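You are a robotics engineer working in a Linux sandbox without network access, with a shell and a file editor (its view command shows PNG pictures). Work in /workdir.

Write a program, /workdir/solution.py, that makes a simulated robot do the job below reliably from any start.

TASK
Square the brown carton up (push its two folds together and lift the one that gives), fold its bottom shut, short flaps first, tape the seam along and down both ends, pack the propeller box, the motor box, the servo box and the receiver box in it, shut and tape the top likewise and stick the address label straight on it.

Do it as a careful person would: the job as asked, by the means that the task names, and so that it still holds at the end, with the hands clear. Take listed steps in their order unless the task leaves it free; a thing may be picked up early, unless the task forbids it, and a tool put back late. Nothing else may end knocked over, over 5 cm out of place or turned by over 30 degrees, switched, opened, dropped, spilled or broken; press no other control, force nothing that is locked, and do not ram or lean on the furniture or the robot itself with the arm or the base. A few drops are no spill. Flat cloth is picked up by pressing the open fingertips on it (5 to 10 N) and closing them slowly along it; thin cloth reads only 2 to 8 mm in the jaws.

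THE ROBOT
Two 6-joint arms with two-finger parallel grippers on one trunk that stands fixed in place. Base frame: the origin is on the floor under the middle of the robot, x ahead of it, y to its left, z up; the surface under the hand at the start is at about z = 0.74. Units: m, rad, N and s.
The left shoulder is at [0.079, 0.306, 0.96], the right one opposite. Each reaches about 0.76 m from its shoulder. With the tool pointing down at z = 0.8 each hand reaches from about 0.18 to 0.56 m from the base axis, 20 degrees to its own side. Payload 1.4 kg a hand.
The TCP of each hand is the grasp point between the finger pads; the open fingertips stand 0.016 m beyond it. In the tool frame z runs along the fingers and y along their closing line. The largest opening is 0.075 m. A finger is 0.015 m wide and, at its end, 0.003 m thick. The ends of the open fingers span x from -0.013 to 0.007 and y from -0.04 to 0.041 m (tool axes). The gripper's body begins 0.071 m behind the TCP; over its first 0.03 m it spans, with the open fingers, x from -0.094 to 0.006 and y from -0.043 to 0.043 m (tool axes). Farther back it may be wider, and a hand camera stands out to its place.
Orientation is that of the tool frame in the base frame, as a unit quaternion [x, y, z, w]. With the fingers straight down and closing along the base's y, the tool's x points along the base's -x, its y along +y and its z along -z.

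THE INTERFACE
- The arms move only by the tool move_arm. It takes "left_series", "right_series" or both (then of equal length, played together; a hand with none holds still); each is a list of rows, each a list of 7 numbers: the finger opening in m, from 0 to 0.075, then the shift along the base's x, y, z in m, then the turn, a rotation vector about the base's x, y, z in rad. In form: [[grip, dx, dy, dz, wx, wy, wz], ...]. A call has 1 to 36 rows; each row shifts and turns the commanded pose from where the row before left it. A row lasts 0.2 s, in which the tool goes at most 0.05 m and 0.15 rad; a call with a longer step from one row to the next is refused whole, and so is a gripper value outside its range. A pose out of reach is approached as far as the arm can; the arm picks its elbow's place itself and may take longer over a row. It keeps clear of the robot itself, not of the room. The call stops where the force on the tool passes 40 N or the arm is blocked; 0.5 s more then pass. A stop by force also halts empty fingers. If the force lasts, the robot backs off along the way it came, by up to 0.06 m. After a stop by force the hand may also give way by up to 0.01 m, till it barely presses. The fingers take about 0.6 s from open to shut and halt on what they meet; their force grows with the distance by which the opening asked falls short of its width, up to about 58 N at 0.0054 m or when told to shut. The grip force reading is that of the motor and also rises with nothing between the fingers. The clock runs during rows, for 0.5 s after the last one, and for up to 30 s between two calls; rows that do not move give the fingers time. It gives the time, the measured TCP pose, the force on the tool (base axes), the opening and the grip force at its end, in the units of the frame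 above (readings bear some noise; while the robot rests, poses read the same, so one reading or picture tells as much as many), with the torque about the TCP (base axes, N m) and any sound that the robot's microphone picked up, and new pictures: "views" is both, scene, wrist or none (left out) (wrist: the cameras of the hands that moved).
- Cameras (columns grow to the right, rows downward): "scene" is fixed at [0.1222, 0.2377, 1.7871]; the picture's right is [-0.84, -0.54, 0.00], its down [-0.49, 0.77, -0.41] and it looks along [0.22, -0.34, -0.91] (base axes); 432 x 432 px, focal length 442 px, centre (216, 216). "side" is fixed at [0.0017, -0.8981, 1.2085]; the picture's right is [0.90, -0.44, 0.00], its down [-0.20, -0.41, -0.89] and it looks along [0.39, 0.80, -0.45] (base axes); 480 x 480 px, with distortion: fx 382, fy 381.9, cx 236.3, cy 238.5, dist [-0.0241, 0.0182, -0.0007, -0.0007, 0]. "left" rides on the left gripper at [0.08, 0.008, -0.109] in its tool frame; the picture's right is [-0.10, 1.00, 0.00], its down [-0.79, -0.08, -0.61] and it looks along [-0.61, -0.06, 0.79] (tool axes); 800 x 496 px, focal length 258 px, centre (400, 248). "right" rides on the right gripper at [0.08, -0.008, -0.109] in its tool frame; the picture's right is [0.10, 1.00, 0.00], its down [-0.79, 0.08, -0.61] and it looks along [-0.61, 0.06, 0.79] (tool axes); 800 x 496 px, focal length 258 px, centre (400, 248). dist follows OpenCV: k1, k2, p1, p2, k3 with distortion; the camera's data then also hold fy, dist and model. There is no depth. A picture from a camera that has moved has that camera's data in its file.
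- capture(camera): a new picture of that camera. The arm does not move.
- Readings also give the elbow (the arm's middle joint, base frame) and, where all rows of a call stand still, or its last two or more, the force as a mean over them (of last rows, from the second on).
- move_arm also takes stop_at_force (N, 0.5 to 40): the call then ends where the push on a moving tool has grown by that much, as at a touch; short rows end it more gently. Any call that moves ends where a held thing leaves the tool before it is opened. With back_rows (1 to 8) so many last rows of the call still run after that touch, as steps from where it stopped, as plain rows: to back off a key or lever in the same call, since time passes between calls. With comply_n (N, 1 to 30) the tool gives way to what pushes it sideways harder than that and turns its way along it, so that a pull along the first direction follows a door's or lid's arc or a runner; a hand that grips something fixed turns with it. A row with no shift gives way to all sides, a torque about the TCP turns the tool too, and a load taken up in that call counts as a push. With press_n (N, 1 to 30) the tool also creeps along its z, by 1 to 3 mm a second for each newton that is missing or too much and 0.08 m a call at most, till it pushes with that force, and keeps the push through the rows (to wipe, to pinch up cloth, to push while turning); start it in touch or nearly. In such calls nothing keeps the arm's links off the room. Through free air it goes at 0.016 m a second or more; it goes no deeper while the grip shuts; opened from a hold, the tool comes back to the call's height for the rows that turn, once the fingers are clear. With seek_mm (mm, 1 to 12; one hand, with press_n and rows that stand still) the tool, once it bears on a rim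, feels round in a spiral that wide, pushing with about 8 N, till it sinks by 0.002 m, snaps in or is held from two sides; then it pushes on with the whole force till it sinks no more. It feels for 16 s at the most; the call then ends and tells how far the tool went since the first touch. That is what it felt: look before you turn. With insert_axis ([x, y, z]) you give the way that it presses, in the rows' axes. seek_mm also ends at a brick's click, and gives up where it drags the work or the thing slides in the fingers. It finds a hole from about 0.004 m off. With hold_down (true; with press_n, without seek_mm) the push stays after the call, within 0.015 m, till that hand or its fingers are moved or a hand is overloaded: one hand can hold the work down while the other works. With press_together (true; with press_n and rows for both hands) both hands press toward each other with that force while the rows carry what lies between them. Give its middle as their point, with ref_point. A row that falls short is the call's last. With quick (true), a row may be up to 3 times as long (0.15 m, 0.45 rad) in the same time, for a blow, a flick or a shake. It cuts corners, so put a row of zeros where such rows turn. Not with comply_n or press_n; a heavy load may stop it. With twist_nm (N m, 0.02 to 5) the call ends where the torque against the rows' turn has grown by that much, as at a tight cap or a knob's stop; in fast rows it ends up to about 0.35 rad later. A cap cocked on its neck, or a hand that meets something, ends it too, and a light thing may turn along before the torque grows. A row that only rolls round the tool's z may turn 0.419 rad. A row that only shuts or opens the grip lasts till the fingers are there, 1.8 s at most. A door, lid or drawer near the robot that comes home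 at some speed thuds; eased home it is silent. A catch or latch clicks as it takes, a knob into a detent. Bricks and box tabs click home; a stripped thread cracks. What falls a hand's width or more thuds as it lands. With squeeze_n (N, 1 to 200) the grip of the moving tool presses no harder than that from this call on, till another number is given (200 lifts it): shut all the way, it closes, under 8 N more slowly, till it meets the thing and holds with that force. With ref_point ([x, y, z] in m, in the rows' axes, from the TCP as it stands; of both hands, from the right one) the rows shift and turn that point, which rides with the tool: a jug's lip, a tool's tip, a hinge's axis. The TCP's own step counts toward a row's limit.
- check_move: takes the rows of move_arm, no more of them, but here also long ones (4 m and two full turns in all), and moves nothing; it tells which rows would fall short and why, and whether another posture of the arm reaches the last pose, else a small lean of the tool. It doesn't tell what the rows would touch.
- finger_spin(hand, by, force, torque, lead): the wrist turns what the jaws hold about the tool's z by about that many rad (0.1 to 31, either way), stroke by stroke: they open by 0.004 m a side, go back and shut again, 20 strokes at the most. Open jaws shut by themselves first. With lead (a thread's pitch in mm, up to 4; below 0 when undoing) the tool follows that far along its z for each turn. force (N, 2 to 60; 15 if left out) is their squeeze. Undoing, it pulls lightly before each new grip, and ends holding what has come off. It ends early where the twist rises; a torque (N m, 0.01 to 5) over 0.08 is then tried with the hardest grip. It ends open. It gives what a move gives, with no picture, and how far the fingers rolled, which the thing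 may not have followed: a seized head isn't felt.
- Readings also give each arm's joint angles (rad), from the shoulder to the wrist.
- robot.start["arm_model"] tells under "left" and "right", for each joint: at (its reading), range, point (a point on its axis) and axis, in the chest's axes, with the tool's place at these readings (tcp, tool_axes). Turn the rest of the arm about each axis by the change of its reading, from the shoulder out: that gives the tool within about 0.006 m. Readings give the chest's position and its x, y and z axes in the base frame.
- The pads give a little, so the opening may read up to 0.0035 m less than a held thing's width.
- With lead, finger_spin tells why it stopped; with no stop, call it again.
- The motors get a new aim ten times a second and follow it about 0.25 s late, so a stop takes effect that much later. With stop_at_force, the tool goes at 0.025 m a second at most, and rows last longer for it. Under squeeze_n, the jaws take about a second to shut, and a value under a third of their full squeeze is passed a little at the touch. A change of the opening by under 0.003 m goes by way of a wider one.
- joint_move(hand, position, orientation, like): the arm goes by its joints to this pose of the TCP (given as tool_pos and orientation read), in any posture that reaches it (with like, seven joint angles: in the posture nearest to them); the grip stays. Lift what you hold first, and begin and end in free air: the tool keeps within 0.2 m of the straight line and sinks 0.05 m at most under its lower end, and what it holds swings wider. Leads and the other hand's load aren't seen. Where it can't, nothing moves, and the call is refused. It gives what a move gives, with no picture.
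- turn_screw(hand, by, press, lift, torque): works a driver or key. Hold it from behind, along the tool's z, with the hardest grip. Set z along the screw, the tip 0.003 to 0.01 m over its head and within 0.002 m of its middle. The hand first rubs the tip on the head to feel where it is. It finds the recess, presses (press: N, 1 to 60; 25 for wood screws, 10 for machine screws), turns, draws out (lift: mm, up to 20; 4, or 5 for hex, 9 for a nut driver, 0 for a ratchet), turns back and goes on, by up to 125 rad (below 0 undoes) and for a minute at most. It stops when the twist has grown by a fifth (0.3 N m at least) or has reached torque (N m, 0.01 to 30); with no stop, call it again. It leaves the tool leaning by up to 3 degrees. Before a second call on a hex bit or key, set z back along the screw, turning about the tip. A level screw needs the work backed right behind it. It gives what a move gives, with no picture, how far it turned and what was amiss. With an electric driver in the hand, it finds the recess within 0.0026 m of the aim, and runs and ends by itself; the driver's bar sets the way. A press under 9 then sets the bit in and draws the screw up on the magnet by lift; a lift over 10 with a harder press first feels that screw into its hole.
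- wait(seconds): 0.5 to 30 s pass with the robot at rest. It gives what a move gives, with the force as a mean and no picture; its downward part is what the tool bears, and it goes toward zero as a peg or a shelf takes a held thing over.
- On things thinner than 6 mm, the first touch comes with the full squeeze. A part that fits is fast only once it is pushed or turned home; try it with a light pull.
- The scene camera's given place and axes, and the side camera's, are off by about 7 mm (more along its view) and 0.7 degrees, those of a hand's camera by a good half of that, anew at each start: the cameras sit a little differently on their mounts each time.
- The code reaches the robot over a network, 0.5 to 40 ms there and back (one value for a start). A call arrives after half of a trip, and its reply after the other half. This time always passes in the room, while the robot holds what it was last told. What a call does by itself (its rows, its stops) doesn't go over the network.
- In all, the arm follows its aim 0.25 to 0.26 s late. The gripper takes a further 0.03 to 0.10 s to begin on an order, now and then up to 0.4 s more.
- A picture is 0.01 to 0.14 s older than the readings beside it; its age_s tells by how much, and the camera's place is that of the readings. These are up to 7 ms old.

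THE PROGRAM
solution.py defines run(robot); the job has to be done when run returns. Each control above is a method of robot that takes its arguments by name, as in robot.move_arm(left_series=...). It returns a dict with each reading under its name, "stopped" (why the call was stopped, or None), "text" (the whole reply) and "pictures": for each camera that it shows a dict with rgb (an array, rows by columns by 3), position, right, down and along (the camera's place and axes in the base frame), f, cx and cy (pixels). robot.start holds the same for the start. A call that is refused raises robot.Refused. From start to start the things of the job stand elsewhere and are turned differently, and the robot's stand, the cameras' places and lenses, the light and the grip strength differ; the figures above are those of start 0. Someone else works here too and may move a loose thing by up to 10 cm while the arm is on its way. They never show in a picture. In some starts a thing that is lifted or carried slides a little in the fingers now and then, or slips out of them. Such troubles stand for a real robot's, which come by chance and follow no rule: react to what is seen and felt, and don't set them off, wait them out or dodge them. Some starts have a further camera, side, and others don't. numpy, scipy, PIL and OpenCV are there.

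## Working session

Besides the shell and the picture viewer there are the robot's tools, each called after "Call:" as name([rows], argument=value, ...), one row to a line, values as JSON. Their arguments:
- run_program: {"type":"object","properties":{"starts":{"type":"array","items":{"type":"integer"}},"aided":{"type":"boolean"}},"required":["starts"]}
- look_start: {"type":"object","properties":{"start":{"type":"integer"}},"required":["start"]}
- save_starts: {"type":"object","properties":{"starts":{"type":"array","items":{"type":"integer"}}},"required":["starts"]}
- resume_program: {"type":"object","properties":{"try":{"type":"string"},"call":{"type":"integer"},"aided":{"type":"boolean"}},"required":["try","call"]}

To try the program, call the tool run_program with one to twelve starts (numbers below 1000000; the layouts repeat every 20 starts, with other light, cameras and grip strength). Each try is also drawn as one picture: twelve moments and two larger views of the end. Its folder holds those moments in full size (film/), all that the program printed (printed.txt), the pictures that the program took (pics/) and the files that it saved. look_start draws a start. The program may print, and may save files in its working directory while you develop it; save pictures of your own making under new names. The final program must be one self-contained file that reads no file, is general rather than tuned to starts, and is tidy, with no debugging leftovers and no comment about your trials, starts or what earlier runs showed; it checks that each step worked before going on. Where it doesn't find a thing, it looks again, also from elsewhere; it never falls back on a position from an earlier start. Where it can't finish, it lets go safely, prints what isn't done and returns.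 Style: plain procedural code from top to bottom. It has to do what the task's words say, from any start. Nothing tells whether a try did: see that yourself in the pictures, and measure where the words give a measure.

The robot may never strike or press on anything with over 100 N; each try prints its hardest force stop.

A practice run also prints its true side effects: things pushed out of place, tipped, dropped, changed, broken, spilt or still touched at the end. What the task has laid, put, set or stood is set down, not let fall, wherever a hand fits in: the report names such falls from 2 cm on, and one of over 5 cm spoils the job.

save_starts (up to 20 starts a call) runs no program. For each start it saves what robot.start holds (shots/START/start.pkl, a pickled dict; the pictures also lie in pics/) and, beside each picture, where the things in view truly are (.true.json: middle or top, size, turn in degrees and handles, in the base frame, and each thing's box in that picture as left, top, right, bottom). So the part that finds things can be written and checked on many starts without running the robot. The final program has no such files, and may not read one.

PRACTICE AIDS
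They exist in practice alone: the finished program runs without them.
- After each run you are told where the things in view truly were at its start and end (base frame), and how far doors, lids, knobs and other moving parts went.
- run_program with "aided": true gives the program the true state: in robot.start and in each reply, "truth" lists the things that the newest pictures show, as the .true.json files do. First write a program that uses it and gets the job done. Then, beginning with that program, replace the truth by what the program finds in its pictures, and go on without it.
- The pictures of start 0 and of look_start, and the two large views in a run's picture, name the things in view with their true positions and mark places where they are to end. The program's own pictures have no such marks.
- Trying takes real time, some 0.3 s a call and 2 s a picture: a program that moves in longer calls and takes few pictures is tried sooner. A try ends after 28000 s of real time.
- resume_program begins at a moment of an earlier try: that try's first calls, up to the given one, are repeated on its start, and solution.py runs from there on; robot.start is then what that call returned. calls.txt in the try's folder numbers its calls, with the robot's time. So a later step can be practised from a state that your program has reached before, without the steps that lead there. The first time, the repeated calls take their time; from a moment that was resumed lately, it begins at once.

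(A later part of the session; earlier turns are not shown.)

```bash
cd /workdir/dev; cat flaps.py; cat main.py
```

```text
from handle import *


def on_flap(top, n, angle, out, along, off=0):
    """The point over the flap of the wall that faces n, that far out from its hinge, and the flap's outer normal."""
    up, normal = (rot(np.cross(n, Z), angle) @ v for v in (Z, n))
    hinge = n * (WIDE / 2, LONG / 2, 0) + (top - BOARD * abs(n[1])) * Z
    return hinge + out * up + along * np.abs(np.cross(n, Z)) + (BOARD + 0.004 + off) * normal, normal


def short_pose(hand, F, top, angle, off=0, push=0):
    at = lambda *values: np.interp(angle, [0, 45, 90, 150], values)
    if hand == "left":
        n, along, R = Y, 0, axes(at(-105, -95, -90, -90), at(55, 45, 35, 22), at(40, 20, 0, 0))
    else:
        n, along, R = -Y, -0.01, axes(at(34, 39, 44, 50), at(55, 35, 22, 5), at(80, 50, 20, 0))
    p, normal = on_flap(top, n, angle, at(0.062, 0.062, 0.06, 0.052), along, off)
    return bearing(hand, F @ tip(p, R), -push * F[:3, :3] @ normal)


def long_pose(hand, F, top, angle, off=0, push=0):
    at = lambda *values: np.interp(angle, [0, 45, 90], values)
    if hand == "left":
        n, along, R = X, 0.07, axes(at(-114, -112, -110), at(68, 60, 52), at(-80, -45, -10))
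    else:
        n, along, R = -X, 0.06, axes(at(15, 35, 32), at(36, 32, 32), at(92, 100, 95))
    p, normal = on_flap(top, n, angle, at(0.068, 0.064, 0.06), along, off)
    return bearing(hand, F @ tip(p, R), -push * F[:3, :3] @ normal)


def lying_pose(F, top, height):
    """The right hand lies across both short flaps: its fingertips on the left one, its heel on the right one."""
    at = lambda *values: np.interp(height, [0, 0.035], values)
    return F @ tip([at(-0.023, -0.006), 0.062, top - 0.002 + height], axes(at(79, 84), 42 - 120 * height, 180))


def hinge_pose(F, top, angle, off=0):
    """The left hand's jaws round the left edge of the far long flap, which stands at this angle."""
    return F @ pose([(WIDE + BOARD) / 2, 0, top], rot(Y, -angle)) @ pose([0, 0.103 + off, 0.06 + off / 3], axes(-90, 62))


def over_pose(hand, F, top, angle, off=0, push=0):
    """The right hand reaches over the near long flap and bears down on the far one."""
    return bearing(hand, F @ tip(on_flap(top, X, angle, 0.055, -0.06, off)[0], axes(60, 20)), -push * Z)


def to_flap(hand, place, F, top, angle=0):
    hover(hand, place(hand, F, top, angle, 0.02), 0)


def bend(place, F, top, push, speed=0.06, **angles):
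    """Take each hand named through its flap's angles."""
    play({h: route(h, [place(h, F, top, a, 0, push * min(1, a / 30)) for a in angles[h]], speed) for h in angles})


def fold_short(most, rest):
    """Bend the short flaps in, beyond flat as far as there is room, so that their creases set."""
    F, top = carton_frame()
    for hand in HANDS[::-1]:
        to_flap(hand, short_pose, F, top)
    check_unmoved()
    expect(upper=(0, 0, *rest))
    bend(short_pose, F, top, 3, **{h: np.linspace(0, a, 10) for h, a in zip(HANDS, most)})
    pause(10)
    bend(short_pose, F, top, 0, 0.09, **{h: np.linspace(a, 45, 5)[1:] for h, a in zip(HANDS, most)})
    see_carton()


def start_long(F, top):
    """Get the long flaps over short flaps that spring up: the right hand keeps these down till a long flap does."""
    far = flaps()[1]
    lead = hover("left", hinge_pose(F, top, far, 0.05), 0.04)
    check_unmoved()
    go("left", shifted(hinge_pose(F, top, far), lead), speed=0.06)
    lead = settle({"left": hinge_pose(F, top, far)})["left"]
    go("left", aimed("left"), grip=0, squeeze_n=200)
    DBG[0]("pinched", gap("left"))
    require(gap("left") > 0.0008, "the jaws have missed the far flap")
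    go("left", shifted(hinge_pose(F, top, 0), lead), speed=0.05, spin=0.3)
    ahead = hover("right", lying_pose(F, top, 0.1), 0)
    go("right", *[shifted(lying_pose(F, top, height), ahead) for height in (0.035, 0)], speed=0.06)
    settle({"right": lying_pose(F, top, 0)})
    DBG[0]("show", "lying")
    go("left", *[shifted(hinge_pose(F, top, a), lead) for a in (12, 24, 35)], speed=0.05, spin=0.3)
    go("right", shifted(lying_pose(F, top, 0), 0.1 * Z), speed=0.08)
    go("left", *[shifted(hinge_pose(F, top, a), lead) for a in (50, 65)], speed=0.05, spin=0.3)
    expect(upper=(0, 65, 88, 88))
    to_flap("right", over_pose, F, top, 62)
    bend(over_pose, F, top, 1, right=(64,))
    DBG[0]("show", "far")
    go("left", aimed("left"), aimed("left"), grip=0.022)
    go("left", shifted(hinge_pose(F, top, 65, 0.05), lead), speed=0.08)
    bend(over_pose, F, top, 8, right=(75, 90))
    expect(upper=(0, 88, 88, 88))
    to_flap("left", long_pose, F, top, 90)
    go("left", bearing("left", long_pose("left", F, top, 90), -18 * Z - 3 * F[:3, 0]), speed=0.06)
    DBG[0]("show", "ready")
    go("right", over_pose("right", F, top, 90, 0.03), speed=0.08)
    to_flap("right", long_pose, F, top)
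    bend(long_pose, F, top, 5, right=(0, 10, 20, 35))
    DBG[0]("show", "near")
    bend(long_pose, F, top, 5, right=(50, 70, 90))


def fold_long(springy):
    """Bend the long flaps down over the short ones and hold them there till their creases set."""
    F, top = carton_frame()
    if springy:
        start_long(F, top)
    else:
        for hand in HANDS[::-1]:
            to_flap(hand, long_pose, F, top)
        check_unmoved()
        bend(long_pose, F, top, 5, **{h: (0, 10, 20, 35, 50, 70, 90) for h in HANDS})
    DBG[0]("show", "both")
    expect(upper=(52, 52, 88, 88))
    pause(25)
    bend(long_pose, F, top, 0, 0.09, **{h: (75, 60, 45, 30) for h in HANDS})
    see_carton()
from label import *


def patch(place, half_x, half_y):
    return block(frame(*place), (-half_x, -half_y, 0), (half_x, half_y, 0.1))


def along(place, y):
    return place_of(frame(*place) @ pose(y * Y))


def plan_work():
    """Choose where the flat carton is opened, where it then lies, where it is stood up and where it is worked on."""
    (x, y, yaw), first = S["carton"][:3], S["first"]
    opened = np.array([x, y, yaw])
    if carton_faces(S["carton"])[..., 0].min() < 0.175:
        opened[[0, 2]] = max(x, 0.355), np.clip(yaw, -8 * DEGREE, 3 * DEGREE)
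    work = np.array([np.interp(first[0], [0.31, 0.33, 0.44, 0.54], [0.373, 0.39, 0.39, 0.49]), np.clip(first[1], -0.155, -0.125), 32 * DEGREE])
    S["places"] = dict(opened=opened, lying=along(opened, WIDE / 2 - np.clip(y + 0.22, 0.05, 0.17)), work=work,
                       stood=work + (0, 0, -29 * DEGREE), tipped=work + (0, -0.025, -24 * DEGREE))


def keep_free(opening):
    """Note the room that the carton and the hands need, with or without what opening it takes."""
    at = S["places"]
    S["zones"] = [patch(at["work"], 0.09, END + 0.01)]
    if not upright():
        S["zones"] += [patch(at["tipped"], 0.136, END), patch((at["tipped"] + at["work"]) / 2, 0.11, END), patch(along(at["tipped"], 0.15), 0.06, 0.03)]
    if opening:
        S["zones"] += [patch(place, 0.136, END) for place in (at["lying"], (at["lying"] + at["stood"]) / 2)] + [patch(at["stood"], 0.1, END)]
        S["zones"] += [patch(at["opened"], 0.136, 0.195)] * int(needs_drag())
        for flat in (frame(*S["carton"][:3]), frame(*at["opened"])):
            S["zones"] += [block(flat, (-0.02, 0.2, 0), (0.04, 0.24, 0.1)), block(flat, (-0.01, -0.265, 0), (0.09, -0.2, 0.1))]


def needs_drag():
    return shear() > 80 and carton_faces(S["carton"])[..., 0].min() < 0.175


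def upright():
    return not lying() and S["carton"][8] > 0.8


def make_room(opening):
    """Move the loose things out of the room kept for the carton, and from where the carton would shut the right hand out."""
    keep_free(opening)
    for name in ("gun", *BOXES):
        if name not in S["packed"]:
            T, size = where(name)
            clear = clearance(zones_for(name))(apply(T, footprint(name, size))).min()
            DBG[0]("room", name, clear)
            if clear < 0.006 or (opening and name in BOXES and T[1, 3] < -0.08 and not ready_holds(name, T, size, True)):
                move(name, False)


def look_round():
    place, views = survey()
    S["first"] = place
    K = frame(*place)
    S["carton"] = np.r_[place, 88 * DEGREE, np.zeros(8), 1]
    expect()
    for names, near in ((["gun"], (0.05, -0.32, 0)), (["propeller box"], (0.19, 0, 0)), (["motor box", "servo box", "receiver box", "label"], (0.02, 0.34, 0))):
        views += find(names, apply(K, near))
    del S["world"]["unseen"]
    S["edges"] = table_edges(views)
    plan_work()


def square_up():
    if shear() > 80:
        plan_work()
    if needs_drag():
        make_room(True)
        drag(S["places"]["opened"])
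    if shear() > 30:
        make_room(True)
        S["tries"] += 1
        open_up(np.clip(-apply(inv(bed()), frame(*S["places"]["lying"])[:3, 3])[1], 0, 0.17), (0.007, 0.0085, 0.01)[S["tries"] % 3])
    if 6 < shear() <= 30:
        bend_again()
    require(abs(shear()) < 9, "the carton does not stay square")


def off_spot():
    off = S["carton"][:3] - S["places"]["work"]
    return np.hypot(*off[:2]) > 0.035 or abs(off[2]) > 9 * DEGREE


def to_work_spot():
    """Bring the standing carton to where both hands get at it."""
    if off_spot():
        make_room(False)
        if np.abs(flaps()[2:]).max() < 25:
            set_square(S["places"]["work"])
        else:
            clamp_and_carry(S["places"]["work"], False)
        require(not off_spot(), "the carton is not where it is worked on")


def stand_up():
    if lying():
        clamp_and_carry(S["places"]["stood"], True)
    require(not lying(), "the carton does not stand")
    to_work_spot()


def short_flaps():
    if flaps()[2:].min() < 35:
        to_work_spot()
        fold_short(*(((100, 135), (60, 80)) if upright() else ((150, 150), (88, 88))))
    require(flaps()[2:].min() > 35, "a short flap still stands up")


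def long_flaps():
    if flaps()[:2].min() < 35:
        to_work_spot()
        fold_long(upright())
    require(flaps()[:2].min() > 35 and flaps()[2:].min() > 60, "the long flaps do not lie over the short ones")


def tape():
    if not sealed():
        to_work_spot()
        make_room(False)
        tape_seam()
        require(sealed(), "no whole strip covers the seam and both ends")
    S["strips"] = []


def turn_over():
    make_room(False)
    if not lying() and not upright():
        clamp_and_carry(S["places"]["tipped"], True)
    if lying():
        clamp_and_carry(S["places"]["work"] + (0.012, 0, 0), True)
    require(upright(), "the carton does not stand on its bottom")


def pack_boxes():
    for name in BOXES:
        if name not in S["packed"]:
            to_work_spot()
            keep_free(False)
            pack(name)


def withdraw(hand):
    """Let go of what is only pinched, and draw the hand back and up from whatever it touches."""
    T = measured(hand)
    go(hand, T, speed=0.08)
    if not holding(hand) and not len(S["load"][hand]):
        go(hand, T, T, T, grip=min(OPEN, gap(hand) + 0.015))
    for away in (unit(1.5 * Z - T[:3, 2]), Z, unit(Z + X), X):
        if joints(hand, shifted(T, 0.06 * away))[1] > -0.02:
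            go(hand, shifted(T, 0.06 * away), speed=0.06)
            break
    if np.any(np.greater(apart(as_read(hand), S["sent"][hand]), (0.012, 0.08))):
        S["sent"][hand] = as_read(hand)


def rest(hand):
    """Park the hand and give it that pose outright, since a stop leaves its aim in doubt."""
    park(hand)
    T = to_read(hand, parking(hand))
    S["reading"] = S["robot"].joint_move(hand=hand, position=T[:3, 3].tolist(), orientation=Rotation.from_matrix(T[:3, :3]).as_quat().tolist(),
                                         like=list(S["reading"][hand + "_joint angles"]))
    S["sent"][hand] = T


def back_off():
    """Get both hands clear of whatever they touch."""
    for action in (withdraw, park, rest):
        for hand in HANDS:
            try:
                action(hand)
            except (Trouble, S["robot"].Refused) as trouble:
                print(f"While backing off: {trouble}")


def attempt(step, tries):
    """Try a step till it has worked, looking at the carton anew after each failure."""
    for k in range(tries):
        try:
            if k and "places" in S:
                see_carton()
                let_go()
            step()
            return True
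        except (Trouble, S["robot"].Refused) as trouble:
            print(f"Trouble: {trouble}")
            DBG[0]("trouble")
            back_off()
    return False


def let_go():
    for hand in HANDS:
        if holding(hand):
            put_away(hand)
    park(*HANDS)


STEPS = (("find the things", look_round, 3), ("square the carton up", square_up, 5), ("stand it up", stand_up, 3),
         ("fold the bottom's short flaps", short_flaps, 3), ("fold the bottom's long flaps", long_flaps, 3), ("tape the bottom", tape, 5),
         ("turn the carton over", turn_over, 3), ("pack the boxes", pack_boxes, 8), ("fold the top's short flaps", short_flaps, 3),
         ("fold the top's long flaps", long_flaps, 3), ("tape the top", tape, 5), ("stick the label on", stick_label, 3))


def run(robot):
    begin(robot)
    furnish()
    S.update(packed=[], strips=[], tries=0)
    for k, (_, step, tries) in enumerate(STEPS):
        if not attempt(step, tries):
            print("Not done:", ", ".join(what for what, _, _ in STEPS[k:]))
            break
    attempt(let_go, 2)
    attempt(return_label, 2)
```

```bash
cd /workdir/dev; cat tape.py; cat motion.py
```

```text
from flaps import *

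TAIL = 0.052


def gun_grip():
    """The tool's pose relative to the middle of the gun that it holds."""
    return shifted(S["held"]["right"][2], -GUN_HEIGHT * Z)


def check_grip():
    """Look how the gun lies in the jaws, and allow for a small shift."""
    name, hold, grip = S["held"]["right"]
    hub = faces_of(name, None)[6:]
    shift, share, _ = fit_shape([look("right", False)], "red", lambda x: apply(measured("right") @ inv(grip), hub + x), np.zeros(3), [0.006] * 3)
    DBG[0]("grip", shift, share)
    require(share > 0.5 and np.linalg.norm(shift) < 0.012, "the gun has slid in the jaws")
    S["held"]["right"] = name, hold, shifted(grip, -shift)


def gun_at(F, y, z, angle):
    """The gun's pose with its roller here in the seam's plane and its handle raised by this angle from the way it goes."""
    R = rot(X, angle) @ np.column_stack([-Y, Z, -X])
    return F @ pose([0, y, z] - R @ ROLLER, R)


def flaps_held(F, top, height, push=0):
    return bearing("left", F @ tip([0, 0.075, top + BOARD + 0.004 + height], axes(-90, 42, 0)), -push * Z)


def carton_held(F, top, height, push=0):
    return bearing("left", F @ tip([0.062, 0.065, top + BOARD + 0.004 + height], axes(-125, 51, -42)), push * (0.15 * F[:3, 1] - Z))


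def press_down(place, F, top, opening, push):
    """Lower the left hand onto the carton's top till it bears on it with this force."""
    lead = hover("left", place(F, top, 0.06), opening)
    go("left", *[shifted(place(F, top, h, p), lead) for h, p in ((0.035, 0), (0.015, 4), (0, 5), (0, push))], speed=0.05)


def let_up(place, F, top):
    go("left", place(F, top, 0.01), place(F, top, 0.05), speed=0.1)
    park("left")


def roller_aim(F, y, z, facing, angle, push, off=0):
    """The aim that presses the roller on this point of the carton, whose normal is tilted to the left by facing."""
    roller, middle = apply(inv(gun_grip()), [ROLLER, ROLL])
    normal = rot(X, -facing) @ Z
    T = gun_at(F, *([y, z] + (0.012 + off) * normal[1:]), angle) @ gun_grip()
    T = bearing("right", shifted(T, F[:3, :3] @ S["lead"]), 4.5 * Z, middle)
    return bearing("right", T, -push * F[:3, :3] @ normal, roller)


def roll(F, *steps, speed=0.04):
    """Take the roller through these steps, keeping it over the seam. Gives its place on the carton."""
    go("right", *[roller_aim(F, *step) for step in steps], speed=speed, spin=0.4)
    require(holding("right"), "the gun has slipped out")
    now = apply(inv(F) @ measured("right") @ inv(gun_grip()), ROLLER)
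    S["lead"][0] -= 0.6 * now[0]
    DBG[0]("roll", steps[-1], now, S["lead"])
    return now


def tape_on(F, top):
    """Hold the flaps shut, start the tape on the right end and roll it up over the edge onto them."""
    up, start = top + BOARD, top + BOARD - TAIL
    lead = S["lead"] = np.zeros(3)
    travel("right", roller_aim(F, -END, start, -90, 120, 0, 0.032))
    check_unmoved()
    press_down(flaps_held, F, top, 0.06, 13)
    check_grip()
    lead[2] = start - roll(F, (-END, start, -90, 120, 0, 0.018))[2]
    roll(F, (-END, start, -90, 120, 0, 0.008))
    roll(F, (-END, start, -90, 120, 8))
    DBG[0]("show", "tape starts")
    roll(F, (-END, start + 0.01, -90, 120, 8))
    S["heard"] = ""
    wall = roll(F, (-END, up - 0.02, -90, 120, 8))[1]
    require(any(roll(F, (-END, up + rise, -90, 112, 6))[1] > wall + 0.012 for rise in (-0.006, 0, 0.006, 0.012, 0.018, 0.024)),
            "the roller does not climb onto the carton")
    lead[2] = 0
    roll(F, (-END + 0.02, up, 0, 100, 0, 0.004))
    roll(F, (-END + 0.02, up, 0, 95, 0, -0.003), (-END + 0.024, up, 0, 90, 9))
    roll(F, (-0.07, up, 0, 82, 9))
    require(roll(F, (-0.04, up, 0, 80, 9))[1] > -0.07, "the roller does not run along the seam")
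    expect(upper=90)
    let_up(flaps_held, F, top)


def tape_off(F, top):
    """Roll the tape on to the left end and down it, and cut it there."""
    up, low = top + BOARD, 36
    roll(F, (0.02, up, 0, 60, 9))
    S["lead"][1] = 0.08 - roll(F, (0.08, up, 0, low, 8))[1]
    press_down(carton_held, F, top, 0, 18)
    level = roll(F, (0.095, up, 0, low, 8))[2]
    require(any(roll(F, (END + beyond, up, 0, low, 7, -0.002))[2] < level - 0.008 for beyond in (-0.008, 0, 0.008, 0.016, 0.024)), "the roller does not leave the top")
    edge, S["lead"][1] = level - 0.012, 0
    S["lead"][2] = edge - 0.024 - roll(F, (END, edge - 0.024, 90, low, 0, 0.004))[2]
    roll(F, (END, edge - 0.024, 90, low, 0, -0.004), (END, edge - 0.028, 90, low, 8), speed=0.03)
    roll(F, (END, edge - 0.04, 90, low, 8), speed=0.03)
    roll(F, (END, edge - TAIL, 90, low, 8), speed=0.03)
    S["strips"].append("torn" if "snap" in S["heard"] else "whole")
    DBG[0]("show", "tape down")
    roll(F, (END, edge - TAIL, 90, low, 0, 0.004))
    let_up(carton_held, F, top)
    roll(F, (END, edge - TAIL, 90, 66, 1))
    roll(F, (END, up - 0.04, 90, 66, 0, 0.06), (END, up + 0.06, 90, 70, 0, 0.06), speed=0.1)


def tape_share(views, points, across, normal):
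    """How much of this line, on a face with this normal, differs in colour from the card on both sides, or None if the views show too little."""
    strips, votes = points + np.array([-0.058, 0, 0.058])[:, None, None] * across, np.zeros(len(points))
    for view in views:
        if unit(view["T"][:3, 3] - points.mean(0)) @ normal > 0.45:
            redness = table_map(view, "redness", strips)
            if redness[::2].any():
                votes += (redness[1] != 0) * np.where(np.abs(redness[1] - np.median(redness[::2][redness[::2] != 0])) > 0.022, 1, -0.45)
    return (votes[votes != 0] > 0).mean() if (votes != 0).mean() > 0.6 else None


def taped():
    """Look whether tape runs along the seam and down both ends."""
    views, (F, top) = see_carton(), carton_frame()
    stretches = [("right", np.linspace([0, -0.11, 0], [0, 0.11, 0], 24), Z)]
    stretches += [(hand, np.linspace([0, s * END, -0.012], [0, s * END, -0.03], 8), s * F[:3, 1]) for hand, s in zip(HANDS, (1, -1))]
    for hand, points, normal in stretches:
        points = apply(F, points + (top + BOARD) * Z)
        for k in range(4):
            share = tape_share(views, points, F[:3, 0], normal)
            DBG[0]("taped", normal, share)
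            if (share or 0) > 0.7:
                break
            if k == 3 or (k and share is not None):
                return False
            travel(hand, vantage(hand, points.mean(0), 0.24, k, normal))
            views.append(look(hand))
            park(hand)
    S["guesses"] = []
    expect(upper=90)
    return True


def tape_seam():
    fetch("gun")
    F, top = carton_frame()
    tape_on(F, top)
    tape_off(F, top)
    put_away("right")


def sealed():
    """Whether a whole strip, or two torn ones over each other, are seen to hold the flaps."""
    return ("whole" in S["strips"] or len(S["strips"]) > 1) and taped()
from cam import *

NO_LOAD = np.zeros((0, 4))
TIP = np.array([-0.0025, 0, 0.016])


class Trouble(Exception):
    """A step did not work."""


def require(condition, complaint):
    if not condition:
        raise Trouble(complaint)


def as_read(hand, reading=None):
    r = reading or S["reading"]
    return pose(r[hand + "_tool_pos"], Rotation.from_quat(r[hand + "_orientation"]).as_matrix())


def truly(hand, T, error):
    """Where the tool is when it reads T. error holds six joint offsets and a shift."""
    return shifted(links(hand, joints(hand, T)[0] + error[:6])[-1], error[6:])


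def to_read(hand, T):
    """What the tool reads when it is at T, or as near as the joints' ends allow."""
    error = S["error"][hand]
    return links(hand, np.clip(joints(hand, shifted(T, -error[6:]))[0] - error[:6], *(LIMITS + (0.015, -0.015)).T))[-1]


def measured(hand):
    return truly(hand, as_read(hand), S["error"][hand])


def force(hand):
    return np.array(S["reading"][hand + "_force"])


def gap(hand):
    return S["reading"][hand + "_finger_gap"]


def aimed(hand):
    return truly(hand, S["sent"][hand], S["error"][hand])


def begin(robot):
    S.update(robot=robot, reading=robot.start, error={h: np.zeros(9) for h in HANDS}, grey={}, world={}, things={}, held={}, guesses=[], heard="")
    S["load"] = {h: NO_LOAD for h in HANDS}
    S["sent"] = {h: as_read(h) for h in HANDS}
    S["grip"] = {h: min(OPEN, gap(h)) for h in HANDS}
    S["mount"] = {h: inv(as_read(h)) @ view_of(robot.start["pictures"][h])["T"] for h in HANDS}
    S["mount"].update({c: view_of(p)["T"] for c, p in robot.start["pictures"].items() if c not in HANDS})


def line(A, B, speed=0.2, spin=0.62):
    """The poses, one a row, that lead from A to B."""
    d, a = apart(A, B)
    n = max(1, int(np.ceil(max(d / (0.2 * speed), a / (0.2 * spin)) - 1e-6)))
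    return [blend(A, B, (i + 1) / n) for i in range(n)]


def route(hand, stops, speed=0.2, spin=0.62):
    rows, last = [], aimed(hand)
    for T in stops:
        rows += line(last, T, speed, spin)
        last = T
    return rows


def play(paths, grips=None, **options):
    """Play one pose a row for each hand in paths."""
    n = max(len(p) for p in paths.values())
    paths = {h: list(p) + [p[-1]] * (n - len(p)) for h, p in paths.items()}
    grips = {h: np.broadcast_to((grips or {}).get(h, S["grip"][h]), n) for h in paths}
    for h, path in paths.items():
        require(min(joints(h, T)[1] for T in path) > -0.08, f"the {h} hand cannot reach that far")
    for i in range(0, n, 36):
        series = {}
        for h, path in paths.items():
            rows, last = [], S["sent"][h]
            for T, g in zip(path[i:i + 36], grips[h][i:]):
                T = to_read(h, T)
                d, a = apart(last, T)
                T = blend(last, T, min(1, 0.0499 / (d + 1e-9), 0.1499 / (a + 1e-9)))
                rows.append([float(v) for v in (g, *(T[:3, 3] - last[:3, 3]), *rotvec(T[:3, :3] @ last[:3, :3].T))])
                last = T
            series[h + "_series"] = rows
            S["sent"][h], S["grip"][h] = last, rows[-1][0]
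        S["reading"] = r = S["robot"].move_arm(**series, **options)
        S["heard"] += str(r.get("heard"))
        if r["stopped"] or "short by" in r["text"]:
            for h in paths:
                S["sent"][h] = as_read(h)
            raise Trouble(r["stopped"] or "an arm fell short")


def go(hand, *stops, grip=None, speed=0.2, spin=0.62, **options):
    play({hand: route(hand, stops, speed, spin)}, None if grip is None else {hand: grip}, **options)


def go_both(left, right, grips=None, speed=0.2, spin=0.62, **options):
    """Take both hands through their lists of poses, in step."""
    paths, last = {h: [] for h in HANDS}, {h: aimed(h) for h in HANDS}
    for pair in zip(left, right):
        n = max(len(line(last[h], T, speed, spin)) for h, T in zip(HANDS, pair))
        for h, T in zip(HANDS, pair):
            paths[h] += [blend(last[h], T, (i + 1) / n) for i in range(n)]
            last[h] = T
    play(paths, grips, **options)


def pause(seconds):
    S["reading"] = S["robot"].wait(seconds=seconds)


def settle(goals, within=0.002, tries=3):
    """Correct what the soft joints leave short of these poses. Gives each hand's lead, the shift that its aim needs."""
    for k in range(tries):
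        paths = {}
        for h, T in goals.items():
            now, A = measured(h), aimed(h)
            d, a = apart(now, T)
            if np.linalg.norm(force(h)) > 15:
                continue
            if a > 0.035 and k == 0:
                paths[h] = line(A, pose(A[:3, 3] + T[:3, 3] - now[:3, 3], T[:3, :3] @ now[:3, :3].T @ A[:3, :3]))
            elif d > within:
                paths[h] = line(A, shifted(A, 0.85 * (T[:3, 3] - now[:3, 3])))
        if paths:
            play(paths)
    return {h: aimed(h)[:3, 3] - T[:3, 3] for h, T in goals.items()}


def tip(point, R):
    """The tool pose that has the fingertips' middle at this point."""
    return pose(point - R @ TIP, R)


def fingertip(T):
    return apply(T, TIP)


STIFF = np.array([250, 250, 200, 12, 14, 9])


def bearing(hand, T, push, point=TIP):
    """The aim that makes the soft arm stand at T while that point of the tool pushes with this force."""
    q = joints(hand, T)[0]
    return links(hand, q + jacobian(hand, q).T @ np.r_[push, np.cross(T[:3, :3] @ point, push)] / STIFF)[-1]
```

```bash
cd /workdir/dev; cat carry.py; cat handle.py
```

```text
from see import *

WORK_GRIP = (0, -10, 0)
GUN_BALLS = np.array([*[[*(ROLL + rot(Z, a) @ (0.028 * X)), 0.031] for a in range(0, 360, 60)], [*ROLLER, 0.029], [0.1, -0.03, 0, 0.029],
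                      [0.07, -0.03, 0, 0.029], [-0.005, -0.025, -0.015, 0.022], [-0.005, 0.003, -0.015, 0.022],
                      *[[h, HANDLE, 0, 0.018] for h in (-0.138, -0.105, -0.072, -0.04)]])


def hold_pose(name, size, flip, lean, tilt):
    """The tool's pose on a box or the gun that lies at the origin."""
    if name == "gun":
        point = [-0.075 if flip else -0.052, HANDLE, GUN_HEIGHT - 0.003 - 0.0012 * min(0, lean + 10) * bool(flip)]
    else:
        point = [0, 0, max(size[2] - 0.008, 0.024 + 0.0004 * abs(tilt))]
    return pose(point, rot(Z, flip) @ rot(X, tilt) @ rot(Y, lean) @ aim(-Z, X))


def opening_for(name, size):
    return OPEN if name == "gun" else min(OPEN, size[1] + 0.026)


def holds(hand, name, T, size, flips=None, leans=(0, 8, -8), tilts=(0, 6, -6), room=0.06, also=()):
    """The holds (flip, lean, tilt) by which the hand gets at the thing at T, the best first."""
    distance, found = gauge(hand, ("table", name, *HANDS), also), []
    beneath = clearance(S["world"]["table"] + thing_blocks(name, T, size))
    for flip in flips or range(0, 360, 90 if size and size[0] == size[1] else 180):
        for lean in leans:
            for tilt in tilts:
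                low = T @ hold_pose(name, size, flip, lean, tilt)
                (q, below), (_, above) = joints(hand, low), joints(hand, shifted(low, 0.05 * Z))
                clear = distance(*balls(hand, q, opening_for(name, size))).min() if min(below, above) > room else -1
                if clear > -0.001 and beneath(apply(low, hand_body(hand, opening_for(name, size)))).min() > 0.002:
                    found.append((abs(lean) / 2 + abs(tilt) - 500 * min(clear, 0.025) - 20 * min(below, 0.3), flip, lean, tilt))
                    break
    return [hold[1:] for hold in sorted(found)]


def ready_holds(name, T, size, later=False):
    """The holds by which the right hand can take a thing to work with it: now, or later, with the carton open on its work spot."""
    carton = block(frame(*S["places"]["work"]), (-0.095, -0.13, 0), (0.095, 0.13, 0.19))
    return holds("right", name, T, size, *[[v] for v in WORK_GRIP] * (name == "gun"), room=0.14 if later else 0.06, also=[carton] * later)


def footprint(name, size):
    """Points on the outline of a thing that lies at the origin."""
    rims = [c[[0, 2, 6, 4]] for c in corners_of(thing_blocks(name, np.eye(4), size))]
    return np.vstack([np.linspace(rim, np.roll(rim, 1, 0), 4)[1:].reshape(-1, 3) for rim in rims]) + 0.02 * Z


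def zones_for(name):
    """The room that a thing has to leave free: that kept for the carton and the hands and, unless it is the gun, for taking and working the gun."""
    for_gun = [block(frame(*S["places"]["work"]), (-0.04, -0.2, 0), (0.04, 0.17, 0.1)),
               block(S["things"]["gun"][0], (-0.09, HANDLE - 0.052, 0), (-0.04, HANDLE + 0.052, 0.1))]
    return S["zones"] + for_gun * (name != "gun")


def inside_table(points):
    return -(points[..., :2] @ S["edges"][:, :2].T + S["edges"][:, 2]).max((-2, -1))


def free_spots(name, size):
    """Poses on the table where a thing is clear of everything and of the room kept for the carton, the handiest first."""
    distance, rim, found = clearance(world_without("table", name) + zones_for(name)), footprint(name, size), []
    spots = np.array([[x, y, TABLE] for x in np.arange(0.2, 0.62, 0.02) for y in np.arange(-0.7, -0.25 if name == "gun" else 0.45, 0.02)])
    spots = spots[np.linalg.norm(spots[:, :2] - BASE["right"][:2], axis=1) < 0.62]
    for yaw in np.radians(range(-20, 91, 10) if name == "gun" else range(0, 180, 30)):
        points = spots[:, None] + rim @ turn(yaw * Z).T
        inside = inside_table(points)
        keep = (inside > (-0.02 if name == "gun" else 0.01)) & (clear_of_stand(points) > 0.02)
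        clear = distance(points[keep].reshape(-1, 3)).reshape(-1, len(rim)).min(1)
        far = np.maximum(np.linalg.norm(spots[keep, :2] - BASE["right"][:2], axis=1), 0.44)
        cost = far / 3 - np.minimum(clear, 0.05) - np.minimum(inside[keep], 0.03) + 0.02 * np.linalg.norm(spots[keep] - S["things"][name][0][:3, 3], axis=1)
        found += [(c, x, y, yaw) for c, (x, y, _), room in zip(cost, spots[keep], clear) if room > 0.015]
    return [frame(*spot[1:]) for spot in sorted(found)]


def holding(hand):
    """The name of what the hand holds. Notes it as lost if the jaws have shut on nothing."""
    if hand in S["held"] and gap(hand) < 0.012:
        name = S["held"].pop(hand)[0]
        S["things"][name] = frame(*measured(hand)[:2, 3], 0), S["things"][name][1]
        S["load"][hand] = NO_LOAD
    return S["held"].get(hand, [None])[0]


def where(name):
    """A thing's pose on the table and its size; it is looked for first if it was lost."""
    if name not in S["world"]:
        find([name], S["things"][name][0][:2, 3])
    return S["things"][name]


def take(hand, name, hold):
    """Pick a thing up by this hold. Tells whether it still lay there when the hand came."""
    T, size = S["things"][name]
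    grip = hold_pose(name, size, *hold)
    above = shifted(T @ grip, 0.05 * Z)
    lead = hover(hand, above, opening_for(name, size))
    if not spot(name, [look(hand)], place_of(T), 0.04):
        del S["world"][name]
        return False
    off, turned = apart(T, S["things"][name][0])
    if off > 0.015 or turned > 0.2 or S["things"][name][1] != size:
        return False
    low = S["things"][name][0] @ grip
    go(hand, shifted(low, lead + 0.035 * Z), speed=0.08)
    lead = settle({hand: shifted(low, 0.035 * Z)})[hand]
    go(hand, shifted(low, lead), speed=0.08)
    lead = settle({hand: low})[hand]
    go(hand, aimed(hand), grip=0, squeeze_n=200 if name == "gun" else 20)
    DBG[0]("shut", name, gap(hand))
    if abs(gap(hand) - (size[1] if size else 0.023)) > 0.007:
        go(hand, aimed(hand), aimed(hand), aimed(hand), grip=opening_for(name, size))
        raise Trouble(f"the jaws have missed the {name}")
    del S["world"][name]
    if name == "gun":
        load = GUN_BALLS + (0, 0, GUN_HEIGHT, 0)
    else:
        load = np.array([[x * (size[0] - size[1]), 0, size[2] / 2, 0.6 * size[1]] for x in np.linspace(-0.5, 0.5, 4)])
    grip = hold_pose(name, size, *hold[:2], 0)
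    S["held"][hand], S["load"][hand] = (name, hold, grip), np.c_[apply(inv(grip), load[:, :3]), load[:, 3]]
    out = (0.02 - clear_of_stand(apply(S["things"][name][0], footprint(name, size))).clip(max=0.02)) * X
    go(hand, *[shifted(low, lead + d) for d in (0.005 * Z, out + 0.005 * Z, out + 0.05 * Z)], speed=0.08)
    require(holding(hand), f"the {name} has slipped out")
    return True


def lower(hand, low, lead):
    """Lower what the hand holds till the tool is at low or it rests. Gives the hand's lead."""
    for height in (0.026, 0.017, 0.008, 0.004, 0):
        require(holding(hand), f"the {hand} hand has lost its load")
        go(hand, shifted(low, lead + height * Z), speed=0.06)
        if force(hand)[2] > (10 if height > 0.01 else 5):
            break
        if height == 0.008:
            lead = settle({hand: shifted(low, height * Z)})[hand]
    if force(hand)[2] > 10:
        go(hand, shifted(aimed(hand), 0.003 * Z))
    return lead


def release(hand):
    name = S["held"].pop(hand)[0]
    S["load"][hand] = NO_LOAD
    go(hand, aimed(hand), aimed(hand), aimed(hand), grip=min(OPEN, gap(hand) + (0.03 if name == "gun" else 0.013)))


def put(hand, T, hold=None):
    """Set what the hand holds down on the table at T."""
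    name, taken, _ = S["held"][hand]
    size = S["things"][name][1]
    low = T @ hold_pose(name, size, *(hold or taken))
    above = shifted(low, 0.05 * Z)
    lower(hand, low, hover(hand, above))
    note(name, T, size)
    release(hand)
    go(hand, shifted(above, 0.02 * Z), speed=0.1)


def put_away(hand):
    """Set what the hand holds down where it lay, or on a free spot if it cannot go there."""
    name, hold, _ = S["held"][hand]
    (T, size), distance = S["things"][name], clearance(world_without("table"))
    rim = apply(T, footprint(name, size))
    goals = [T] * bool(min(distance(rim).min(), clear_of_stand(rim)) > 0.015) + free_spots(name, size)
    for room in (0.1, 0.03):
        for goal in goals:
            if holds(hand, name, goal, size, *[[v] for v in hold], room=room):
                return put(hand, goal)
    raise Trouble(f"there is no place to put the {name}")


def ways_to_take(name, T, size):
    """The hands and holds by which a thing at T can be moved."""
    tilts = (0, 6, -6) if name == "gun" else (0, 8, -8, 16, -16, 24, -24)
    return [(hand, hold) for hand in HANDS for hold in holds(hand, name, T, size, None, (0, 10, -10, 15, -15, 20, -20), tilts)[:4]]


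def pressing_pose(name, point, shift):
    """A hand and its pose with the fingertips on this point of a thing, from where it can go through this shift."""
    for lean in (0, 15, 30, 45):
        for roll in (0, 90, -90):
            for hand in HANDS:
                out, distance = point - BASE[hand], gauge(hand, ("table", name))
                T = tip(point, axes(np.degrees(np.arctan2(out[1], out[0])), lean, roll))
                postures = [joints(hand, shifted(T, d)) for d in (0.04 * Z, 0 * Z, shift / 2, shift)]
                if all(room > 0.08 and distance(*balls(hand, q, 0)).min() > 0.005 for q, room in postures):
                    return hand, T


def plan_slide(name):
    """A hand, its pose on top of a thing, and a short clear shift after which the thing can be taken."""
    T, size = S["things"][name]
    rim, distance = apply(T, footprint(name, size)), clearance(world_without("table", name))
    clear = lambda shift: distance(np.vstack(np.linspace(rim, rim + shift, 5)[1:])).min()
    shifts = [rot(Z, azimuth) @ (length * X) for length in (0.06, 0.11, 0.16, 0.21) for azimuth in range(0, 360, 15)]
    for shift in sorted(shifts, key=lambda shift: np.linalg.norm(shift) - 3 * min(clear(shift), 0.05)):
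        if clear(shift) >= min(0.015, clear(0 * X)) and inside_table(rim + shift) > min(0, inside_table(rim)):
            if all(ways_to_take(name, shifted(T, part * shift), size) for part in (0.7, 1)):
                point = apply(T, size[2] * Z) if size else apply(T, ROLL + 0.054 * Z) - 0.024 * unit(shift)
                found = pressing_pose(name, point, shift)
                if found:
                    return *found, shift
    raise Trouble(f"no hand gets at the {name}")


def slide(name):
    """Press on a thing that no hand can take, and slide it to where one can."""
    hand, start, shift = plan_slide(name)
    DBG[0]("slide", name, hand, start[:3, 3], start[:3, 2], shift)
    lead = hover(hand, shifted(start, 0.04 * Z), 0)
    for height in np.arange(0.009, -0.02, -0.003):
        go(hand, shifted(start, lead + height * Z), speed=0.05)
        if force(hand)[2] > 10:
            break
    note(name, shifted(S["things"][name][0], shift), S["things"][name][1])
    go(hand, shifted(aimed(hand), shift), speed=0.05)
    go(hand, shifted(start, lead + shift + 0.05 * Z), speed=0.08)
    check_place(hand, name)


def check_place(hand, name):
    """Look where a thing has got to, and park the hand."""
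    seen_there = spot(name, [look(hand)], place_of(S["things"][name][0]), 0.06)
    park(hand)
    if not seen_there:
        del S["world"][name]


def plan_move(name, for_work):
    """A hand, its hold on a thing, a free spot and the hold there. The right hand can take it up there for work, if may or must be."""
    T, size = S["things"][name]
    takes, spots = ways_to_take(name, T, size), free_spots(name, size)
    for handy, most in ((True, 8), (True, 24), (for_work, 24)):
        for goal in spots:
            if not handy or ready_holds(name, goal, size, True):
                for hand, hold in takes:
                    puts = abs(hold[2]) <= most and holds(hand, name, goal, size, hold[:1] * (name == "gun"), hold[1:2], (0,) if name == "gun" else (0, 8, -8))
                    if puts:
                        return hand, hold, goal, puts[0]
    raise Trouble(f"there is no place to put the {name}")


def move(name, for_work):
    """Take a thing to a free spot."""
    for _ in range(5):
        if ways_to_take(name, *where(name)):
            hand, hold, goal, there = plan_move(name, for_work)
            DBG[0]("move", name, hand, hold, place_of(goal), there)
            if take(hand, name, hold):
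                put(hand, goal, there)
                return check_place(hand, name)
        else:
            slide(name)
    raise Trouble(f"the {name} is never where it was")


def fetch(name):
    """Get a thing into the right hand, ready for work, by way of a handier spot if need be."""
    for _ in range(6):
        if holding("right") == name:
            return
        options = ready_holds(name, *where(name))
        if options:
            take("right", name, options[0])
        else:
            move(name, True)
    raise Trouble(f"the {name} cannot be picked up")
from carry import *

FINGERS = 0.045
OUTER, INNER = TIP - FINGERS / 2 * Y, TIP + FINGERS / 2 * Y
FOLD = LONG / 2 + 0.002


def bed():
    """The frame of the wall on which the lying carton rests."""
    return carton_frame()[0] @ pose(WIDE / 2 * np.sin(S["carton"][3]) * Y)


def expect_opened(B, angle):
    """Believe that the carton lies on the wall at B with its side walls raised to this angle."""
    expect(place_of(B @ pose(-WIDE / 2 * np.cos(angle * DEGREE) * Y)), 90 - angle)


def leaning(B, y, z, lean, part=TIP, pitch=0):
    """The tool's pose with this part at y and z over the bed, its fingers leaning to the left and pitched ahead."""
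    R = rot(X, lean) @ rot(Y, -pitch) @ aim(-Z, -X)
    return B @ pose([0, y, z] - R @ part, R)


def at_folds(B, angle, off=0, heights=(0, 0)):
    """The left fingertips at the fold on the table and the right ones at the fold that gives, raised to this angle."""
    at = lambda *values: np.interp(angle, [35, 60, 80, 90], values)
    _, y, z = rot(X, -angle) @ ((at(0, 0.002, 0.007, 0.011) - WIDE) * Y) - (FOLD + off) * Y
    return [leaning(B, FOLD + off, heights[0], at(-16, -24, -32, -32), TIP, S["pitch"][0]),
            leaning(B, y, z + heights[1], at(30, 26, 16, 12), OUTER, S["pitch"][1] * at(1, 0.5, 0, 0))]


def choose_pitches(places, push):
    """Pitch each hand as little as keeps it in reach and clear of things at these beds and angles, and its aim off the stand as it pushes."""
    def merit(k, pitch):
        S["pitch"] = pitch, pitch
        hand, poses = HANDS[k], [at_folds(B, angle, 0.012)[k] for B, angle in places]
        clear = min(gauge(hand, ("table", "carton", *HANDS))(*balls(hand, joints(hand, T)[0], k * FINGERS)).min() for T in poses)
        over_table = apply(poses[0], hand_body(hand, k * FINGERS))[:, 2].min() - TABLE
        pushing = bearing(hand, poses[0], (2 * k - 1) * push * places[0][0][:3, 1])
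        off_stand = (clearance(S["world"]["stand"])(apply(pushing, PALM[:, :3])) - PALM[:, 3]).min()
        DBG[0]("merit", k, pitch, clear, over_table, off_stand)
        reach = min(joints(hand, T)[1] for T in poses)
        return min(clear, 0.015) + 3 * min(over_table, 0.008) + 2 * min(off_stand, 0.015) + 0.1 * min(reach, 0.12) - 0.0001 * abs(pitch)

    S["pitch"] = [max(range(-24, 31, 6), key=lambda pitch: merit(k, pitch)) for k in (0, 1)]
    DBG[0]("pitch", S["pitch"])


def push_folds(steps, heights, lead, speed):
    """Push the folds together through these steps of bed, angle, force and the two hands' lifts."""
    poses = []
    for B, angle, push, lifts in steps:
        left, right = (shifted(T, lead[h]) for h, T in zip(HANDS, at_folds(B, angle, 0, np.add(heights, lifts))))
        poses.append((bearing("left", left, -push * B[:3, 1] - 2 * Z * (not np.ravel(lifts)[0])), bearing("right", right, push * B[:3, 1] + Z * (angle > 5), OUTER)))
    go_both(*zip(*poses), speed=speed, spin=0.2)


def meet_folds(B, angle, height):
    """Feel for the table beside the folds and bring the fingertips to them. Gives the fingertips' heights and the hands' leads."""
    def sink(off, heights, speed):
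        goals = dict(zip(HANDS, at_folds(B, angle, off, heights)))
        go_both(*[[shifted(goals[h], lead[h])] for h in HANDS], speed=speed)
        return goals

    lead = {h: hover(h, T, grip) for h, T, grip in zip(HANDS, at_folds(B, angle, 0.012, (0.05, 0.05)), (0, FINGERS))}
    check_unmoved()
    lead = settle(sink(0.012, (0.014, 0.014), 0.06))
    aims = np.array([0.007, 0 if angle else 0.007])
    for _ in range(6):
        free = np.array([force("left")[2] < 12, force("right")[2] < 12 and not angle])
        if free.any():
            aims -= 0.003 * free
            sink(0.012, aims, 0.03)
    heights = np.array([fingertip(measured("left"))[2] - TABLE + 0.0035, 0 if angle else apply(measured("right"), OUTER)[2] - TABLE + height])
    DBG[0]("table", heights - (0.0035, height))
    sink(0.012, heights + 0.003, 0.04)
    lead = settle(sink(0.004, heights, 0.04), 0.0008)
    return heights, {h: lead[h] + side * 0.002 * B[:3, 1] for h, side in zip(HANDS, (-1, 1))}


def drag(goal):
    """Slide the flat carton to this place."""
    start, end = bed(), frame(*goal) @ pose(WIDE / 2 * Y)
    choose_pitches([(start, 0), (end, 0)], 10)
    heights, lead = meet_folds(start, 0, 0.003)
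    push_folds([(start, 0, 4, 0), (start, 0, 10, 0)], heights, lead, 0.04)
    expect(goal)
    push_folds([(end, 0, 10, 0), (end, 0, 0, 0)], heights, lead, 0.04)
    go_both(*zip(at_folds(end, 0, 0.012, heights + 0.004), at_folds(end, 0, 0.012, (0.05, 0.05))), speed=0.06)
    see_carton()


def on_top(B, angle, height, push=0):
    """The right fingertip on the upper wall, near its right end."""
    _, y, z = rot(X, -angle) @ (-WIDE * Y) + [0, 0.04 - LONG / 2, 0.007 + height]
    return bearing("right", leaning(B, y, z, 4, INNER), -push * Z, INNER)


def bend_over(B, angle):
    """Press on the upper wall, take it along far past square and hold it there, so that the creases come to rest square."""
    go("right", on_top(B, angle, 0, 12), speed=0.04)
    height = (apply(measured("right"), INNER) - apply(on_top(B, angle, 0), INNER))[2]
    DBG[0]("height", height)
    expect_opened(B, 90)
    if max(apart(aimed("left"), parking("left"))) > 0.03:
        go("left", *[leaning(B, FOLD + y, z, -32, TIP, S["pitch"][0]) for y, z in ((0.02, 0.02), (0.035, 0.1))], speed=0.1)
        park("left")
    for angles, seconds in ((np.linspace(angle, 135, 8), 10), (np.linspace(135, 91, 7), 2)):
        go("right", *[on_top(B, a, height, np.interp(a, [105, 130], [11, 5])) for a in angles], speed=0.08)
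        DBG[0]("show", "bent")
        pause(seconds)
    go("right", on_top(B, 91, height), on_top(B, 91, 0.05), speed=0.05)
    see_carton()


def bend_again():
    """Set the creases of a carton that stands open but not square."""
    B, angle = bed(), 90 - shear()
    hover("right", on_top(B, angle, 0.03), FINGERS)
    check_unmoved()
    bend_over(B, angle)


def open_up(shift, height):
    """Push the folds together and lift the one that gives, shift the carton to the right as it stands open, and set its creases."""
    B, angle = bed(), 0 if shear() > 80 else 90 - shear()
    moved, reached = lambda part: B @ pose(-part * shift * Y), max(30, angle + 5)
    choose_pitches([(B, angle), (B, 60), (moved(1), 90)], 24)
    heights, lead = meet_folds(B, angle, height + WIDE * np.sin(max(0, 86 - shear()) * DEGREE))
    push_folds([(B, angle, 4, 0)], heights, lead, 0.05)
    if angle < 20:
        push_folds([(B, angle, 24, 0)], heights, lead, 0.05)
        push_folds([(B, angle, 24, (0, 0.012))], heights, lead, 0.03)
    heights[1], lead = 0.003, {h: np.zeros(3) for h in HANDS}
    push_folds([(B, a, push, 0) for a, push in ((8, 20), (12, 16), (20, 12)) if a > angle] + [(B, reached, 11 - reached / 15, 0)], heights, lead, 0.06)
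    sunk = (apply(measured("right"), OUTER) - apply(at_folds(B, reached)[1], OUTER)) @ B[:3, 1]
    DBG[0]("sunk", sunk)
    if not -0.003 < sunk < 0.012:
        push_folds([(B, max(a, angle), push, 0) for a, push in ((20, 6), (8, 8), (0, 0))], heights, lead, 0.06)
        raise Trouble("the fold does not give")
    expect_opened(B, 30)
    push_folds([(B, max(a, reached), push, 0) for a, push in ((45, 6), (60, 4))], heights, lead, 0.06)
    push_folds([(moved(part), max(a, reached), push, 0.012) for part, a, push in ((0, 62, 4), (0.5, 70, 3), (1, 80, 2))], heights, lead, 0.06)
    expect_opened(moved(1), 55)
    push_folds([(moved(1), 90, 2, 0.004)], heights, lead, 0.06)
    bend_over(moved(1), 90)


def clamp_axes(lean, pitch):
    n = rot(Y, pitch) @ Z
    b = np.radians(lean)
    return aim(n * np.sin(b) - Y * np.cos(b), n * np.cos(b) + Y * np.sin(b))


def clamp_and_carry(goal, tumble):
    """Take the carton by its ends and set it down at goal; with tumble, a quarter turn over, away from the robot."""
    start, before, shut = S["carton"][:3], 90 * lying(), flaps()[0] > 80
    corners = cuboid((-0.0885, -END, -0.0545 if S["carton"][8] > 0.8 else -0.136), (0.0885, END, 0.0545 if shut else 0.136))
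    grasp, push = (-0.022 * Z, 14) if shut else (0 * Z, 12)
    lead, twist = np.zeros((2, 3)), np.zeros(3)

    def hands(t, lift, off=0):
        """From t = -1 to 0 the carton swings toward its new yaw, from 0 to 1 it goes to the goal."""
        F = frame(*(start + max(t, 0) * (goal - start))[:2], np.interp(t, [-1, 0, 1], [start[2], min(start[2], goal[2]), goal[2]]))
        yaw, tipped = np.degrees(place_of(F)[2]), 90 * max(t, 0) * tumble
        turned = rot(Y, before + tipped)
        middle = (lift - (corners @ turned[2]).min()) * Z + turned @ grasp
        return (F @ tip(middle + (END + 0.0045 + off) * Y, clamp_axes(33, pitch + tipped)),
                tip(apply(F, middle - (END + 0.003 + off) * Y), axes(max(76, yaw + 55 - skew), min(58, 66 - yaw / 2), 80)), F[:3, 1])

    def carry(steps, force, speed):
        poses = [(bearing("left", pose(L[:3, 3] + lead[0], turn(twist) @ L[:3, :3]), -force * a), bearing("right", shifted(R, lead[1]), force * a))
                 for L, R, a in (hands(*step) for step in steps)]
        go_both(*zip(*poses), speed=speed, spin=5 * speed)
        L, R, a = hands(*steps[-1])
        miss = np.array([fingertip(T) - fingertip(measured(h)) for h, T in zip(HANDS, (L, R))])
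        lead[:] += 0.6 * (miss - np.outer(miss @ a, a))
        twist[:] += 0.6 * rotvec(L[:3, :3] @ measured("left")[:3, :3].T)
        DBG[0]("carry", steps[-1], miss, (miss[0] - miss[1]) @ a)

    skew = 0
    for pitch in range(122, 155, 4) if tumble else (180,):
        if min(joints("left", hands(t, 0, off)[0])[1] for t, off in ((-1, 0.025), (0, 0))) > 0.1:
            break
    while skew < 20 and min(joints("right", bearing("right", R, push * a))[1] for _, R, a in (hands(t, 0.02) for t in (-1, 1))) < 0.06:
        skew += 4
    ahead = {h: hover(h, T, OPEN * (h == "left")) for h, T in zip(HANDS, hands(-1, 0, 0.025))}
    check_unmoved()
    go_both(*[[shifted(T, ahead[h])] for h, T in zip(HANDS, hands(-1, 0, -0.003))], speed=0.04)
    carry([(-1, 0)], push, 0.04)
    if tumble and lying():
        expect(goal, -shear(), *np.degrees(S["carton"][[[9, 8, 10, 11], [5, 4, 6, 7]]]), False)
    else:
        expect(goal, lying=tumble or lying())
    carry([(-1, 0.02), (-0.5, 0.02), (0, 0.02)], push, 0.06)
    for part in np.linspace(0, 1, 10)[1:].reshape(3, 3):
        carry([(t, 0.025) for t in part], push, 0.08)
    carry([(1, 0.016)], push, 0.04)
    carry([(1, 0.007)], push, 0.04)
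    carry([(1, 0.005)], 0, 0.04)
    go_both(*zip(hands(1, 0.005, 0.03)[:2]), speed=0.06)
    see_carton()


def pinch_pose(hand, F, top, off=0, bent=1):
    """The jaws round the upright short flap on this hand's side."""
    side, lean, slant = (1, 22, 18) if hand == "left" else (-1, 0, 38)
    return F @ pose([0, side * (LONG + BOARD) / 2, top + off] + rot(X, -lean * bent) @ (0.066 * Z), rot(X, -lean) @ axes(0, slant))


def set_square(goal):
    """Take the standing carton by its short flaps and set it down square at goal."""
    start, (F, top) = S["carton"][:3], carton_frame()
    lead = {h: hover(h, pinch_pose(h, F, top, 0.06, 0.3), OPEN) for h in HANDS}
    check_unmoved()

    def hands(*steps, **options):
        go_both(*[[shifted(pinch_pose(h, frame(*(start + t * (goal - start))), top, off, bent), lead[h]) for t, off, bent in steps] for h in HANDS], **options)

    hands((0, 0, 0.3), speed=0.1)
    go("right", aimed("right"), grip=0, squeeze_n=200)
    hands((0, 0, 1), grips={"left": 0.02}, speed=0.04)
    go("left", aimed("left"), grip=0, squeeze_n=200)
    DBG[0]("pinched", np.array([gap(h) for h in HANDS]))
    require(min(gap(h) for h in HANDS) > 0.0008, "the jaws have missed a short flap")
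    expect(goal, 0)
    hands(*[(t, 0.012, 1) for t in np.linspace(0, 1, 5)], speed=0.06, spin=0.3)
    lead = settle({h: pinch_pose(h, frame(*goal), top, 0.012) for h in HANDS})
    hands((1, -0.001, 1), speed=0.04)
    go("left", aimed("left"), grip=0.02)
    hands((1, -0.001, 0), speed=0.04)
    hands((1, -0.001, 0), grips={h: 0.06 for h in HANDS})
    hands((1, 0.06, 0), speed=0.1)
    see_carton()
```

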